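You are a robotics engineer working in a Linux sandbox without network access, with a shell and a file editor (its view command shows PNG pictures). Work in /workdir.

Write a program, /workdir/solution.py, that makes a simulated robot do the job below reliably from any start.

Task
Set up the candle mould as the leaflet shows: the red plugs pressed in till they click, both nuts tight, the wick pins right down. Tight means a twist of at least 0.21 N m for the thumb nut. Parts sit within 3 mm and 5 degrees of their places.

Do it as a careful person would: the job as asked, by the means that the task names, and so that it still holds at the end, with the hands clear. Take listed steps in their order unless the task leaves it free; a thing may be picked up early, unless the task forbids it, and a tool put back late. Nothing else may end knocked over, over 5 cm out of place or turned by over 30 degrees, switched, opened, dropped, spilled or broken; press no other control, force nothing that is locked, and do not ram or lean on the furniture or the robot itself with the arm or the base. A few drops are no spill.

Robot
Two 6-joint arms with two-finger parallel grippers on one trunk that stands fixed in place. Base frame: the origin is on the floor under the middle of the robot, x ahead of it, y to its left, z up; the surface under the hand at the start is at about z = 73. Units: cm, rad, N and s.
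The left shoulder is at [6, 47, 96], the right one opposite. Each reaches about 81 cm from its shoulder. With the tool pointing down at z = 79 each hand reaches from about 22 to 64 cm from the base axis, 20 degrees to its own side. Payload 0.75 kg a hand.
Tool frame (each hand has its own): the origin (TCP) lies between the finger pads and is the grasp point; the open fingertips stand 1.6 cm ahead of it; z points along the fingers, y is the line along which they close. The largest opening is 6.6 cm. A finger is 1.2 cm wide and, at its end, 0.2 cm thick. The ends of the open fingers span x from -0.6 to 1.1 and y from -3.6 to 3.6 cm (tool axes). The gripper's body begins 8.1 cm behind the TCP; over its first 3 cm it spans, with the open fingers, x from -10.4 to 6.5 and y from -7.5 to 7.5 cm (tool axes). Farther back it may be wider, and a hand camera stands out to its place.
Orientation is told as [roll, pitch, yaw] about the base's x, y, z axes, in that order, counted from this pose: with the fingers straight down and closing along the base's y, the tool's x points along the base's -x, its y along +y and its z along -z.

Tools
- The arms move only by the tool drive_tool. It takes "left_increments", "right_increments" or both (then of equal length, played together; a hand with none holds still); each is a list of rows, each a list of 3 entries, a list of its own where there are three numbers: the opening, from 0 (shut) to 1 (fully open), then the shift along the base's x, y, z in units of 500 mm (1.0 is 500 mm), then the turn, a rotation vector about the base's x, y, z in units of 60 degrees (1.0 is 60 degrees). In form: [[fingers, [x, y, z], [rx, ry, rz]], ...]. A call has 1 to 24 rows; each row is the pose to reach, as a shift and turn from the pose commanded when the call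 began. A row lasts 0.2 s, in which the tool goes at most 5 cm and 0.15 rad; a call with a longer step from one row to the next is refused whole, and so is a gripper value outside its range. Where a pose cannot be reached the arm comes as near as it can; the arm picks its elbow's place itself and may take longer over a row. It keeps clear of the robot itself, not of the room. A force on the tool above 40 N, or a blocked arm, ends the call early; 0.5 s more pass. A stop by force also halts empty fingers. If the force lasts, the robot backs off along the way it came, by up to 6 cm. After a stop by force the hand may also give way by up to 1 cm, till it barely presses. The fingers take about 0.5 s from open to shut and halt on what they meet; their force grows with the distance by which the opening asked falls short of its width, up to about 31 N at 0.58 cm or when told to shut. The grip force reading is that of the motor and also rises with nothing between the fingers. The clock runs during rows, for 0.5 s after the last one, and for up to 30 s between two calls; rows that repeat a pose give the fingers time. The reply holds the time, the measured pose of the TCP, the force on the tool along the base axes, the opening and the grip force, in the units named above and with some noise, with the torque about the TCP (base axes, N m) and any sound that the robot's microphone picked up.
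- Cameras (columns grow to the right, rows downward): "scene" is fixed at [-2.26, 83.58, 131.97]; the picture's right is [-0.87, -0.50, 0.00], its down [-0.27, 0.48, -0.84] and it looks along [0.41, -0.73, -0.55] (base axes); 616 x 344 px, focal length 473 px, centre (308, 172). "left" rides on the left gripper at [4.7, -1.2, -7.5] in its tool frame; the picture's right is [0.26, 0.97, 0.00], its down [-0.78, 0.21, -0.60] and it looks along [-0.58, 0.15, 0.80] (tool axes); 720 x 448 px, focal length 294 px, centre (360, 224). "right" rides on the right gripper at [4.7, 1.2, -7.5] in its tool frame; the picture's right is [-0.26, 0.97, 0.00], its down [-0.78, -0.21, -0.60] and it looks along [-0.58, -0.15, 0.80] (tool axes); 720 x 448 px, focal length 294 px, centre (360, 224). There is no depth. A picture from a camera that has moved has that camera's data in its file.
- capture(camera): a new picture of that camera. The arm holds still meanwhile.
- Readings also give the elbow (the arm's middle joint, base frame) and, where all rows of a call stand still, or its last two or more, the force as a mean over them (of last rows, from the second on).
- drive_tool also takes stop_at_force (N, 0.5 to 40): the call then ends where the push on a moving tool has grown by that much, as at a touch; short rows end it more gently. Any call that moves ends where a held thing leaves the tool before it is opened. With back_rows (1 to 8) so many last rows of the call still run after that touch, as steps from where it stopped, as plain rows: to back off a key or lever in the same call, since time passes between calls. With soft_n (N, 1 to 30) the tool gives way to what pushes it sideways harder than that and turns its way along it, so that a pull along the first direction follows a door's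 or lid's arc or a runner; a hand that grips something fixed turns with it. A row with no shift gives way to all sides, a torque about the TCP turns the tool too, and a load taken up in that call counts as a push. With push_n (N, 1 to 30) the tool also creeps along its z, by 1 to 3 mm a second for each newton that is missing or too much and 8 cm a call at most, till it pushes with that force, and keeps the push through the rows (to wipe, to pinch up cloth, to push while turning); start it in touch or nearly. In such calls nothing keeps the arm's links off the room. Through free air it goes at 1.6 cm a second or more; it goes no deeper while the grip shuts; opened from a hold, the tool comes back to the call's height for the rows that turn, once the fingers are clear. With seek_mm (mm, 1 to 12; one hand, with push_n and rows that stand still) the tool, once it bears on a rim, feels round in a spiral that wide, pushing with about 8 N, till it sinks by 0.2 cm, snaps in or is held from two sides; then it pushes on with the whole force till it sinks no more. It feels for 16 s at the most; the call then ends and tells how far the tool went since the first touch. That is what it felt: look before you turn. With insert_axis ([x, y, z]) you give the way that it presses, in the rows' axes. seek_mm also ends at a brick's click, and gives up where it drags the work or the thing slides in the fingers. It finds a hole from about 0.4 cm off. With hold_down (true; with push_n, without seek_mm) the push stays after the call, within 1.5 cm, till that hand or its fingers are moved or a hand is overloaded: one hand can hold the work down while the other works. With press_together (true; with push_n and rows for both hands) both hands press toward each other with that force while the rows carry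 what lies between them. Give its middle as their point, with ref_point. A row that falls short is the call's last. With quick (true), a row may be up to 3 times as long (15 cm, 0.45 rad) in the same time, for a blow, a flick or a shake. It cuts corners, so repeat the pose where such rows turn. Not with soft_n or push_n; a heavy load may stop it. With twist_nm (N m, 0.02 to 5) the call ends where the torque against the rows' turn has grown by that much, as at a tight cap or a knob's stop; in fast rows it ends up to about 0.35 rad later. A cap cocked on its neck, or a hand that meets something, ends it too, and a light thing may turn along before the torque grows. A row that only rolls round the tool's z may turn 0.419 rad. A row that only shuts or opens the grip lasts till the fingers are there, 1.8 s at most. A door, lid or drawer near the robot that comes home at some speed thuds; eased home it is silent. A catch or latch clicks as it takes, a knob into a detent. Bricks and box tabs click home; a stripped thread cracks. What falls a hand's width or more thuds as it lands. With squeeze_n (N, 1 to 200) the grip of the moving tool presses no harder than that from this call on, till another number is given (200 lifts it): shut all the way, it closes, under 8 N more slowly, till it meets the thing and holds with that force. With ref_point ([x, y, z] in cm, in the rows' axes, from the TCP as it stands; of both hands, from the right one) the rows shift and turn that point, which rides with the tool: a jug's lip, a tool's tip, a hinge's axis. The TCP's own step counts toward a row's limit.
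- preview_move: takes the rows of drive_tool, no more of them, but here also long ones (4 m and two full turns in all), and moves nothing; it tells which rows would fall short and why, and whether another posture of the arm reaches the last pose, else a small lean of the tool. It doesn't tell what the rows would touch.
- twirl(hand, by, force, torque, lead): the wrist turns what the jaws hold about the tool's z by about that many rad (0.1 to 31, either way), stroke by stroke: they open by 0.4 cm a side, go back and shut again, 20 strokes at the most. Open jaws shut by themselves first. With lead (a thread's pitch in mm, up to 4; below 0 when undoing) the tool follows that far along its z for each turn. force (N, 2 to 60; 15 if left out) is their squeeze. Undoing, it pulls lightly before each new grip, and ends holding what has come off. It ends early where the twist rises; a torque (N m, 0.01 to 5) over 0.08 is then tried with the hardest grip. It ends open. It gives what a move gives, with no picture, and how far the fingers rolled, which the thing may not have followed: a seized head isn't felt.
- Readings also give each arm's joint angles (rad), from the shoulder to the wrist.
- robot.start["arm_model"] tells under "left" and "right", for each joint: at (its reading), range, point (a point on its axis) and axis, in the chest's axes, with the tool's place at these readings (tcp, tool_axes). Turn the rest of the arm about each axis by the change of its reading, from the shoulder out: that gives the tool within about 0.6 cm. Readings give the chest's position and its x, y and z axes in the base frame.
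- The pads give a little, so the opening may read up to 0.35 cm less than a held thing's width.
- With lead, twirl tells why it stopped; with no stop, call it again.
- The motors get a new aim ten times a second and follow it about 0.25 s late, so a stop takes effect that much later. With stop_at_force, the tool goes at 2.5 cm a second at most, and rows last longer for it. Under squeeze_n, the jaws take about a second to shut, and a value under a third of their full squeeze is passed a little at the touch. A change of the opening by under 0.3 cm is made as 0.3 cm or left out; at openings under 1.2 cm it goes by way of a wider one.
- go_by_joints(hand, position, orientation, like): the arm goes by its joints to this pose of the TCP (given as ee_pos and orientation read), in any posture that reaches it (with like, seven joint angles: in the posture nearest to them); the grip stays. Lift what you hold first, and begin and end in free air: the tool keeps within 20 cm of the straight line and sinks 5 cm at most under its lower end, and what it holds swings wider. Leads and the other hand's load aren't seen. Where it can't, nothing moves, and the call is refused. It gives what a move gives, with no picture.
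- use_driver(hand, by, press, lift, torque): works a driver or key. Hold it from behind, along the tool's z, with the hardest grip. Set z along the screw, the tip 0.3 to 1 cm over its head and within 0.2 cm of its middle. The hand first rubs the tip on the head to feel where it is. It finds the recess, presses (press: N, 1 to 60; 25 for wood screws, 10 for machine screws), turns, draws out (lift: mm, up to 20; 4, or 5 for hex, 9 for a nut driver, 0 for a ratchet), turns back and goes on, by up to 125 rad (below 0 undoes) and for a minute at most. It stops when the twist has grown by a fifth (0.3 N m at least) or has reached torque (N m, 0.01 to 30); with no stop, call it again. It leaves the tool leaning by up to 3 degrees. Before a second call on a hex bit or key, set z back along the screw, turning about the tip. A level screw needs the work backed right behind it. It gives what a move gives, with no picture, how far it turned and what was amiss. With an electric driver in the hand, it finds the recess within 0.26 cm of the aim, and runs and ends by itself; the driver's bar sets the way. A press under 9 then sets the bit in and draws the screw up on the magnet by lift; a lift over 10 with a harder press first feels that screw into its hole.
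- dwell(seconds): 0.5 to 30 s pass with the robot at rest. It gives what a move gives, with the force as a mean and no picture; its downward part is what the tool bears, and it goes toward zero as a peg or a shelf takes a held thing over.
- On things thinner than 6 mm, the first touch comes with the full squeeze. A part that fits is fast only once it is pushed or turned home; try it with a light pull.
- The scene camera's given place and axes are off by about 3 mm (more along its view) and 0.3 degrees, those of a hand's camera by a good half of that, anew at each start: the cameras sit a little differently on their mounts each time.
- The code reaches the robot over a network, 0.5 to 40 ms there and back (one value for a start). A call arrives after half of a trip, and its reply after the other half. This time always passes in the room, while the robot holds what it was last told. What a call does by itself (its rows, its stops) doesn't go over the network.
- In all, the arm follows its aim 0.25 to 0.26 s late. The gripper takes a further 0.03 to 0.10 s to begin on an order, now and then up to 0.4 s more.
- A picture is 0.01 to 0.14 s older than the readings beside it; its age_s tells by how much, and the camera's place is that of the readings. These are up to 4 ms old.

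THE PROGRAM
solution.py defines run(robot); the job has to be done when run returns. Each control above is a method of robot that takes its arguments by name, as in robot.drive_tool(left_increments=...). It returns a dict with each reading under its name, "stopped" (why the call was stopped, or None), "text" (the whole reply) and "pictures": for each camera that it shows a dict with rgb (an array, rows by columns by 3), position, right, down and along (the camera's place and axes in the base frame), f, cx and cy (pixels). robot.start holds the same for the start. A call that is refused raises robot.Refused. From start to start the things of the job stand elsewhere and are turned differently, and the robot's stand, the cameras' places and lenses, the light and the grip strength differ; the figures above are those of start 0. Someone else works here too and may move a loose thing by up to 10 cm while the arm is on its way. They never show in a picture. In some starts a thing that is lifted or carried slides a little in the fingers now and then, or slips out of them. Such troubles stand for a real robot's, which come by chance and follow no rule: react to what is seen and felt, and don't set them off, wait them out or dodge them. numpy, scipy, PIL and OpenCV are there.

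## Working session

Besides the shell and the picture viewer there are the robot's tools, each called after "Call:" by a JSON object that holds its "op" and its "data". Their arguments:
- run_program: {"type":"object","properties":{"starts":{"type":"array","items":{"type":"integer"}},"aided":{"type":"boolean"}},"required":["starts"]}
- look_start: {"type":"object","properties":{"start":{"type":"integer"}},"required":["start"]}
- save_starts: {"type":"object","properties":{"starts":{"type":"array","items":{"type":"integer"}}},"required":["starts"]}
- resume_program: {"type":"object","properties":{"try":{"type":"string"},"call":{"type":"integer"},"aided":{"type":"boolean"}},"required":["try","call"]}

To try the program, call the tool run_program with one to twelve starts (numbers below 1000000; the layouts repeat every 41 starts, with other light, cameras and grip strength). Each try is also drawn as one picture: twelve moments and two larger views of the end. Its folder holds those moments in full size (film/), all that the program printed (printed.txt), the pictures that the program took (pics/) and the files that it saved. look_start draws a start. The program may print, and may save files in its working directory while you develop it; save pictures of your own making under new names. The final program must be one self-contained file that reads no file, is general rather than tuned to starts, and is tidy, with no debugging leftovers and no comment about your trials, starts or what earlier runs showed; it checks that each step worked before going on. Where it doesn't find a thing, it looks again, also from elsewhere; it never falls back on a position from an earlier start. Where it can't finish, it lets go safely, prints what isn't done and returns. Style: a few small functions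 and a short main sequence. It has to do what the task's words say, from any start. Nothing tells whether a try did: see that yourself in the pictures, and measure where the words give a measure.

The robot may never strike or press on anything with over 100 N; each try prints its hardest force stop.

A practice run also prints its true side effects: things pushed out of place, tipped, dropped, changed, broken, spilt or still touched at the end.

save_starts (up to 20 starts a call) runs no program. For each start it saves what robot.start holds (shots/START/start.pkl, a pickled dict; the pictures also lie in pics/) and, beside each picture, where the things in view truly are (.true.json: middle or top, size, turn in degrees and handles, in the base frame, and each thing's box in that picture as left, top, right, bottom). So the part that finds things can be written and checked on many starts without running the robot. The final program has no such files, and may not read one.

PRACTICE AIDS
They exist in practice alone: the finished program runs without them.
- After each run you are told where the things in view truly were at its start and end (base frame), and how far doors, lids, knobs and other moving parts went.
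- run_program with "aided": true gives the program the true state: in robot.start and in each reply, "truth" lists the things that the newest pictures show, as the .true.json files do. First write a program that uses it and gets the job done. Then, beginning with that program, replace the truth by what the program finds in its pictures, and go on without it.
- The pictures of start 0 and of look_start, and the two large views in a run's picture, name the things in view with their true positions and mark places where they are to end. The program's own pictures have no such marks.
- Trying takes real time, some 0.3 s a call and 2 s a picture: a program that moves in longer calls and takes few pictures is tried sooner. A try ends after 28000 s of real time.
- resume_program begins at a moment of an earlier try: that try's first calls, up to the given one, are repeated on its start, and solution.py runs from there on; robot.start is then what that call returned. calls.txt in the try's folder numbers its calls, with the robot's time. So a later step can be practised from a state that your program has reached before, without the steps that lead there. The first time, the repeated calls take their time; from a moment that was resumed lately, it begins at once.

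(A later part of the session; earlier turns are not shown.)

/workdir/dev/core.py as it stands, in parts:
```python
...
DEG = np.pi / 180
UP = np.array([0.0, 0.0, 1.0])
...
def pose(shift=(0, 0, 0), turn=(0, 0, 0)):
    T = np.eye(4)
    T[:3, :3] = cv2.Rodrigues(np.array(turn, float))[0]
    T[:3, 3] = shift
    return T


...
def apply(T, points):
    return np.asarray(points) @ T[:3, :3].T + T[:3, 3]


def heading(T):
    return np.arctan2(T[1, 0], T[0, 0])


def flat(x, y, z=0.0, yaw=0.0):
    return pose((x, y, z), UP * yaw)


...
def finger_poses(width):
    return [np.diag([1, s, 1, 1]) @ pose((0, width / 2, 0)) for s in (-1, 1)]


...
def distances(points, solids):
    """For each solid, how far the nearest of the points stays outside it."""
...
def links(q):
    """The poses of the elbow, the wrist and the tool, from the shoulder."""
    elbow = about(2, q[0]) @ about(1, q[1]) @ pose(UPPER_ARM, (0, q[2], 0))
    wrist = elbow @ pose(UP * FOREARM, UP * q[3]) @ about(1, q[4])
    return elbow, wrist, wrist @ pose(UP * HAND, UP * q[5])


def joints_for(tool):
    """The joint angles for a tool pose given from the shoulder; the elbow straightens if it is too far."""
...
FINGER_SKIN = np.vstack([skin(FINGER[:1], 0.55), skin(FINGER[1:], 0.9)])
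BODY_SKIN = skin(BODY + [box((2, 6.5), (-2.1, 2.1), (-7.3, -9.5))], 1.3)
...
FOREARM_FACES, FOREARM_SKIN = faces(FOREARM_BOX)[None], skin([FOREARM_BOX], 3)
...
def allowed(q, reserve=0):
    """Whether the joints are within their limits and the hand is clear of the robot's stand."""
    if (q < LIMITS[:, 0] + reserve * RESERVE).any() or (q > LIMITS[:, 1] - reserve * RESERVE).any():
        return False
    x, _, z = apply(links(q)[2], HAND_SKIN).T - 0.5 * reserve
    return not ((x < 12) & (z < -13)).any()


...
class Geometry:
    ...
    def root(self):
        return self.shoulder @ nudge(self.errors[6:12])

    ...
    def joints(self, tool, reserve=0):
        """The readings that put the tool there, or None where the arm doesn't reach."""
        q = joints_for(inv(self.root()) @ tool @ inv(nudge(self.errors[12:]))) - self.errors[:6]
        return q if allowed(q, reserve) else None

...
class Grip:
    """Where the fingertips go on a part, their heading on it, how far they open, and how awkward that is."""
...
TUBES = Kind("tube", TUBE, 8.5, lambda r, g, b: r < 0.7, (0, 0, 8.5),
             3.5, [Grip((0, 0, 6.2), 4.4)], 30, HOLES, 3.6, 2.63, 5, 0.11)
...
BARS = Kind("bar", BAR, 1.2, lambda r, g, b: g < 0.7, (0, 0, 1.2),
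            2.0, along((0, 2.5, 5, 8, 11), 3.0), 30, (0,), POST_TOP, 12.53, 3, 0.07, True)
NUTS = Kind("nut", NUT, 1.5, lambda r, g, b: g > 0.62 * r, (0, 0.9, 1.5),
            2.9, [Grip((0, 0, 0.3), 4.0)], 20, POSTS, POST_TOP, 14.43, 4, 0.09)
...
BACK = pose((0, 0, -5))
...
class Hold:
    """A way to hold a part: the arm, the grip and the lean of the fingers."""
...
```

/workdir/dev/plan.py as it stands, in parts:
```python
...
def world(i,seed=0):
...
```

View /workdir/v/b.png

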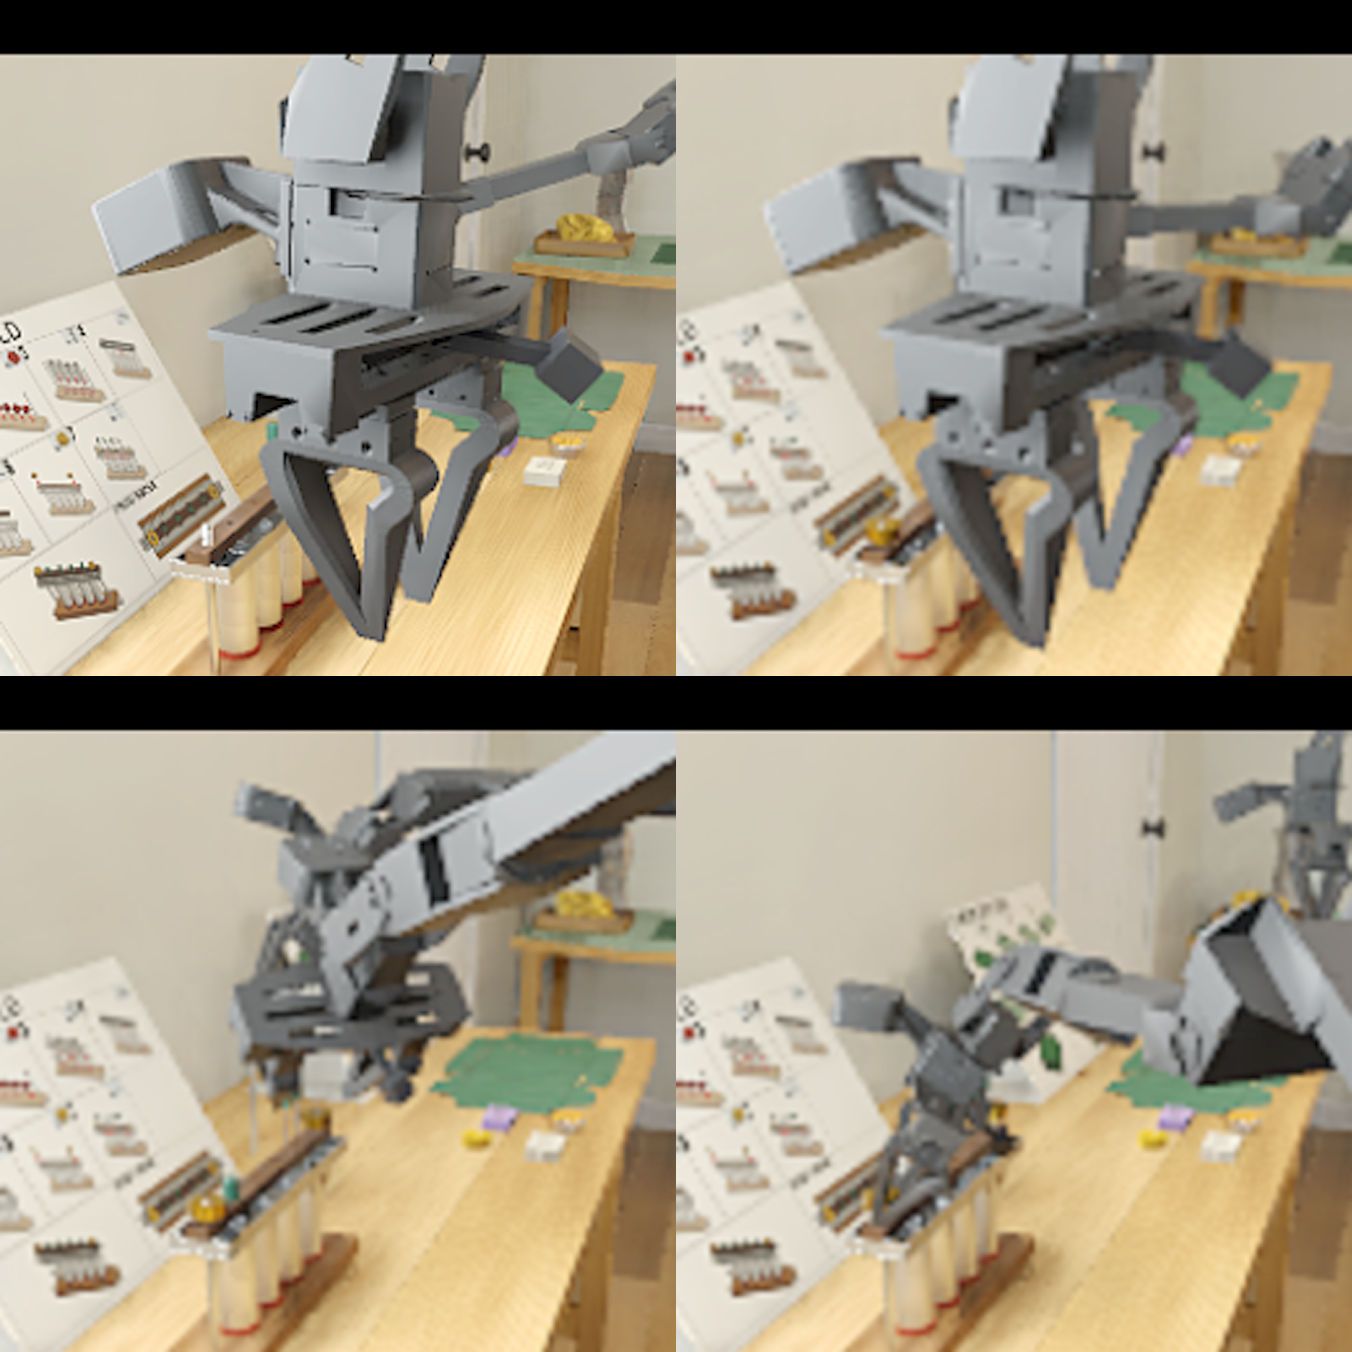

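```bash
cd /workdir/dev; export OMP_NUM_THREADS=1 OPENBLAS_NUM_THREADS=1; cat > brute2.py <<'E'
from plan import *
def parts3(arm,q,solids,width):
    tool=arm.geometry.tool(q); fore=arm.geometry.root()@links(q+arm.geometry.errors[:6])[0]
    f=np.vstack([apply(tool@T,FINGER_SKIN) for T in finger_poses(width)])
    return np.array([distances(f,solids).min(),distances(apply(tool,BODY_SKIN),solids).min(),distances(apply(fore,FOREARM_SKIN),solids).min()-2])
def brute(i,kind,near,grips,skip=(),tilts=range(-45,50,5)):
    j,b=world(i); part=min((p for p in j.parts if p.kind is kind),key=lambda p:norm(p.pose[:2,3]-near))
    solids=j.solids(part,*[p for p in j.parts if p.kind in skip]); print('layout',i,b,kind.name,part.pose[:2,3])
    for g in grips:
        res=[]
        for arm in j.arms:
            for tilt in tilts:
                h=Hold(arm,g,tilt*DEG); best=None
                for yaw in ([heading(part.pose)/DEG+k for k in (0,180)] if kind.long else range(-180,180,3)):
                    tool=flat(*part.pose[:3,3],yaw*DEG)@h.tool(); qs=[arm.geometry.joints(P,1) for P in (tool,pose(UP*2)@tool,tool@BACK)]
                    if any(q is None for q in qs): continue
                    G=parts3(arm,qs[0],solids,g.span)
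                    if G.min()<0: continue
                    G=np.min([G]+[parts3(arm,q,solids,g.span) for q in qs[1:]],0); m=min(G[0],G[1]-.3,G[2])
                    if best is None or m>best[0]: best=(round(float(m),2),arm.side[0],tilt,round(yaw),G[:2].round(1).tolist())
                if best and best[0]>0: res.append(best)
        print('  ',g.point,g.span,sorted(res,reverse=True)[:4],flush=True)
if __name__=='__main__':
    N=[Grip((0,0,.3),3.6),Grip((0,0,.7),3.6),Grip((0.35,0,.7),3.6),Grip((-0.35,0,.7),3.6),Grip((0,0,.95),3.6),Grip((0,0,1.5),0)]
    if sys.argv[1]=='a':
        brute(3,NUTS,(5,12),N,(TUBES,)); brute(8,NUTS,(5,6),N,(TUBES,))
    else:
        brute(5,NUTS,(6,3),N,(TUBES,))
        brute(34,BARS,(-5,0),[Grip((0,y,z),2.6,np.pi/2) for y in (-12.5,-11,11,12.5) for z in (.25,.6)])
E
(python3 brute2.py a > /tmp/a.txt &); python3 brute2.py b; sleep 15; cat /tmp/a.txt
```

```text
layout 5 (50, 0) nut [6.5 3.3]
   (0, 0, 0.3) 3.6 []
   (0, 0, 0.7) 3.6 []
   (0.35, 0, 0.7) 3.6 []
   (-0.35, 0, 0.7) 3.6 [(0.32, 'l', 45, 0, [0.3, 0.6])]
   (0, 0, 0.95) 3.6 []
   (0, 0, 1.5) 0 [(0.42, 'r', -45, -147, [0.4, 1.0]), (0.32, 'l', 45, 0, [0.8, 0.6]), (0.32, 'l', -40, -180, [0.6, 0.6]), (0.32, 'l', -45, -180, [0.5, 0.6])]
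layout 34 (40, 5) bar [-5.5 -1.3]
   (0, -12.5, 0.25) 2.6 [(0.24, 'l', 40, -177, [0.2, 2.8]), (0.23, 'l', 45, -177, [0.2, 2.6]), (0.23, 'l', 35, -177, [0.2, 2.5]), (0.22, 'l', 30, -177, [0.2, 1.8])]
   (0, -12.5, 0.6) 2.6 [(0.31, 'l', 40, -177, [0.3, 2.9]), (0.31, 'l', 35, -177, [0.3, 2.5]), (0.3, 'l', 30, -177, [0.3, 1.8]), (0.3, 'l', 25, -177, [0.3, 1.0])]
   (0, -11, 0.25) 2.6 [(0.16, 'l', 45, -177, [0.2, 2.6]), (0.16, 'l', 40, -177, [0.2, 2.0]), (0.15, 'l', 35, -177, [0.2, 1.2]), (0.1, 'l', 30, -177, [0.1, 0.4])]
   (0, -11, 0.6) 2.6 [(0.23, 'l', 45, -177, [0.2, 2.6]), (0.23, 'l', 40, -177, [0.2, 2.0]), (0.23, 'l', 35, -177, [0.2, 1.2]), (0.1, 'l', 30, -177, [0.2, 0.4])]
   (0, 11, 0.25) 2.6 [(0.15, 'l', -30, 3, [0.1, 1.1]), (0.09, 'l', 15, 3, [0.1, 1.0]), (0.07, 'l', 20, 3, [0.1, 1.8]), (0.06, 'l', 25, 3, [0.1, 2.7])]
   (0, 11, 0.6) 2.6 [(0.19, 'l', -30, 3, [0.2, 1.1]), (0.18, 'l', -40, 3, [0.2, 0.9]), (0.17, 'l', -35, 3, [0.2, 1.3]), (0.16, 'l', 15, 3, [0.2, 1.0])]
   (0, 12.5, 0.25) 2.6 [(0.22, 'l', -25, 3, [0.2, 1.6]), (0.21, 'l', -20, 3, [0.2, 0.8]), (0.19, 'l', -30, 3, [0.2, 2.3]), (0.14, 'l', 25, 3, [0.1, 1.2])]
   (0, 12.5, 0.6) 2.6 [(0.31, 'l', -20, 3, [0.3, 0.8]), (0.26, 'l', -25, 3, [0.3, 1.6]), (0.25, 'l', -30, 3, [0.2, 2.3]), (0.25, 'l', -35, 3, [0.3, 1.3])]
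   (made up plug )
   (made up plug )
   (made up pan )
layout 3 (40, -5) nut [ 5.4 12.6]
   (0, 0, 0.3) 3.6 [(0.14, 'l', 30, -138, [0.1, 0.6]), (0.13, 'l', 25, -138, [0.1, 0.5]), (0.13, 'l', 5, -159, [0.5, 0.4]), (0.11, 'l', -10, 42, [0.1, 0.5])]
   (0, 0, 0.7) 3.6 [(0.18, 'l', -5, -27, [0.2, 0.7]), (0.15, 'l', 10, 174, [0.5, 0.5]), (0.15, 'l', 0, -24, [0.2, 0.5]), (0.14, 'l', 30, -138, [0.1, 0.8])]
   (0.35, 0, 0.7) 3.6 [(0.39, 'l', -5, -30, [0.4, 0.9]), (0.37, 'l', 0, -27, [0.4, 0.7]), (0.37, 'l', -10, 42, [0.4, 0.7]), (0.25, 'l', -15, 48, [0.3, 0.6])]
   (-0.35, 0, 0.7) 3.6 [(0.4, 'l', 30, -138, [0.4, 0.8]), (0.33, 'l', 25, -135, [0.3, 0.6]), (0.28, 'l', 20, -135, [0.3, 0.6]), (0.27, 'l', 15, -135, [0.3, 0.6])]
   (0, 0, 0.95) 3.6 [(0.19, 'l', 0, -24, [0.2, 0.5]), (0.19, 'l', -5, -27, [0.2, 0.7]), (0.15, 'l', 10, 174, [0.7, 0.5]), (0.14, 'l', 30, -138, [0.1, 1.0])]
   (0, 0, 1.5) 0 [(1.18, 'l', -25, 66, [1.2, 1.9]), (1.18, 'l', -30, 69, [1.2, 1.6]), (1.17, 'l', 30, -117, [1.2, 1.7]), (1.16, 'l', -20, 63, [1.2, 2.0])]
layout 8 (45, 0) nut [5.2 6.2]
   (0, 0, 0.3) 3.6 [(0.03, 'l', 10, -9, [0.0, 0.6])]
```

```bash
cd /workdir/dev; cat /tmp/a.txt | tail -7; cat > t14.py <<'E'
from brute2 import *
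j,b=world(5); part=min((p for p in j.parts if p.kind is NUTS),key=lambda p:norm(p.pose[:2,3]-(6,3)))
solids=j.solids(part,*[p for p in j.parts if p.kind is TUBES]); arm=j.arms[0]
for g in (Grip((0,0,.3),3.6),Grip((0,0,.7),3.6)):
  for tilt in (25,30,35,40,45,50):
    for yaw in (-6,0,6):
        tool=flat(*part.pose[:3,3],yaw*DEG)@Hold(arm,g,tilt*DEG).tool(); qs=[joints_for(inv(arm.geometry.root())@P) for P in (tool,pose(UP*2)@tool,tool@BACK)]
        print(g.point[2],tilt,yaw,np.round(qs[0],2),[allowed(q,1) for q in qs],parts3(arm,qs[0],solids,g.span).round(2))
E
python3 t14.py
```

```text
layout 8 (45, 0) nut [5.2 6.2]
   (0, 0, 0.3) 3.6 [(0.03, 'l', 10, -9, [0.0, 0.6])]
   (0, 0, 0.7) 3.6 [(0.23, 'l', -5, 177, [0.2, 0.6]), (0.21, 'l', 10, -9, [0.2, 0.6])]
   (0.35, 0, 0.7) 3.6 [(0.37, 'l', 10, -9, [0.4, 0.9])]
   (-0.35, 0, 0.7) 3.6 [(0.15, 'l', -10, 168, [0.2, 0.5]), (0.07, 'l', -5, 162, [0.1, 1.0])]
   (0, 0, 0.95) 3.6 [(0.24, 'l', 10, -9, [0.2, 0.6]), (0.23, 'l', -5, 177, [0.2, 0.6])]
   (0, 0, 1.5) 0 [(0.72, 'l', -5, 93, [0.7, 1.1]), (0.68, 'l', 10, -87, [0.8, 1.0]), (0.53, 'r', 40, 63, [0.5, 1.8]), (0.51, 'l', 45, -111, [1.0, 0.8])]
0.3 25 -6 [-0.79  1.3   0.45  0.31  1.07 -0.79] [False, False, True] [ 0.58 -0.06  1.11]
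0.3 25 0 [-0.8   1.42  0.2   0.33  1.23 -0.87] [False, False, False] [0.72 0.52 3.19]
0.3 25 6 [-0.81  1.42  0.2   0.36  1.27 -0.98] [False, False, False] [0.36 0.58 3.72]
0.3 30 -6 [-0.81  1.2   0.67  0.43  0.9  -0.91] [False, False, True] [0.44 0.08 1.05]
0.3 30 0 [-0.82  1.26  0.56  0.45  1.   -1.01] [False, False, True] [0.57 0.62 1.02]
0.3 30 6 [-0.84  1.37  0.33  0.46  1.16 -1.07] [False, False, True] [0.44 1.24 3.13]
0.3 35 -6 [-0.83  1.15  0.81  0.57  0.78 -1.05] [False, True, True] [ 0.29 -0.1   1.36]
0.3 35 0 [-0.85  1.2   0.71  0.59  0.89 -1.14] [False, False, True] [0.41 0.62 1.45]
0.3 35 6 [-0.86  1.27  0.56  0.59  1.02 -1.2 ] [False, False, True] [0.29 1.22 1.06]
0.3 40 -6 [-0.85  1.12  0.92  0.74  0.7  -1.23] [True, True, True] [ 0.13 -0.1   1.28]
0.3 40 0 [-0.86  1.16  0.82  0.74  0.81 -1.29] [False, True, True] [0.25 0.62 1.48]
0.3 40 6 [-0.88  1.23  0.68  0.73  0.94 -1.34] [False, False, True] [0.13 1.24 1.13]
0.3 45 -6 [-0.86  1.1   1.    0.94  0.65 -1.42] [True, True, True] [-0.02 -0.11  1.26]
0.3 45 0 [-0.88  1.15  0.89  0.91  0.77 -1.46] [False, True, True] [0.1  0.62 1.12]
0.3 45 6 [-0.9   1.21  0.76  0.87  0.89 -1.48] [False, False, True] [-0.02  0.66  1.27]
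0.3 50 -6 [-0.88  1.1   1.06  1.16  0.63 -1.64] [True, True, True] [-0.16 -0.1   1.23]
0.3 50 0 [-0.9   1.14  0.95  1.09  0.75 -1.63] [False, True, True] [-0.06  0.2   1.15]
0.3 50 6 [-0.92  1.21  0.82  1.02  0.88 -1.62] [False, False, True] [-0.16  0.09  2.12]
0.7 25 -6 [-0.79  1.29  0.45  0.31  1.08 -0.79] [False, False, True] [ 0.92 -0.06  1.14]
0.7 25 0 [-0.8   1.41  0.2   0.33  1.24 -0.87] [False, False, False] [0.98 0.53 3.2 ]
0.7 25 6 [-0.81  1.41  0.2   0.36  1.28 -0.98] [False, False, False] [0.44 0.59 3.73]
0.7 30 -6 [-0.81  1.19  0.68  0.43  0.91 -0.91] [False, False, True] [0.8  0.08 1.38]
0.7 30 0 [-0.82  1.25  0.56  0.45  1.01 -1.  ] [False, False, True] [0.84 0.62 1.36]
0.7 30 6 [-0.84  1.35  0.34  0.46  1.16 -1.07] [False, False, True] [0.8  1.24 3.13]
0.7 35 -6 [-0.83  1.14  0.82  0.57  0.79 -1.05] [False, True, True] [ 0.69 -0.1   1.68]
0.7 35 0 [-0.85  1.19  0.71  0.58  0.89 -1.14] [False, False, True] [0.69 0.62 1.28]
0.7 35 6 [-0.86  1.26  0.57  0.59  1.02 -1.2 ] [False, False, True] [0.69 1.22 1.01]
0.7 40 -6 [-0.85  1.11  0.92  0.74  0.7  -1.22] [True, True, True] [ 0.53 -0.1   1.61]
0.7 40 0 [-0.86  1.16  0.82  0.74  0.82 -1.29] [False, True, True] [0.53 0.62 1.24]
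0.7 40 6 [-0.88  1.22  0.69  0.72  0.94 -1.33] [False, False, True] [0.53 1.24 1.07]
0.7 45 -6 [-0.86  1.09  1.    0.94  0.65 -1.42] [True, True, True] [ 0.35 -0.11  1.25]
0.7 45 0 [-0.88  1.14  0.9   0.91  0.77 -1.45] [False, True, True] [0.35 0.62 1.46]
0.7 45 6 [-0.9   1.2   0.77  0.87  0.9  -1.47] [False, False, True] [0.35 1.06 1.15]
0.7 50 -6 [-0.88  1.09  1.06  1.15  0.63 -1.63] [True, True, True] [ 0.15 -0.1   1.  ]
0.7 50 0 [-0.9   1.13  0.96  1.08  0.75 -1.62] [False, True, True] [0.15 0.36 1.09]
0.7 50 6 [-0.92  1.2   0.83  1.02  0.88 -1.61] [False, False, True] [0.15 0.17 1.03]
```

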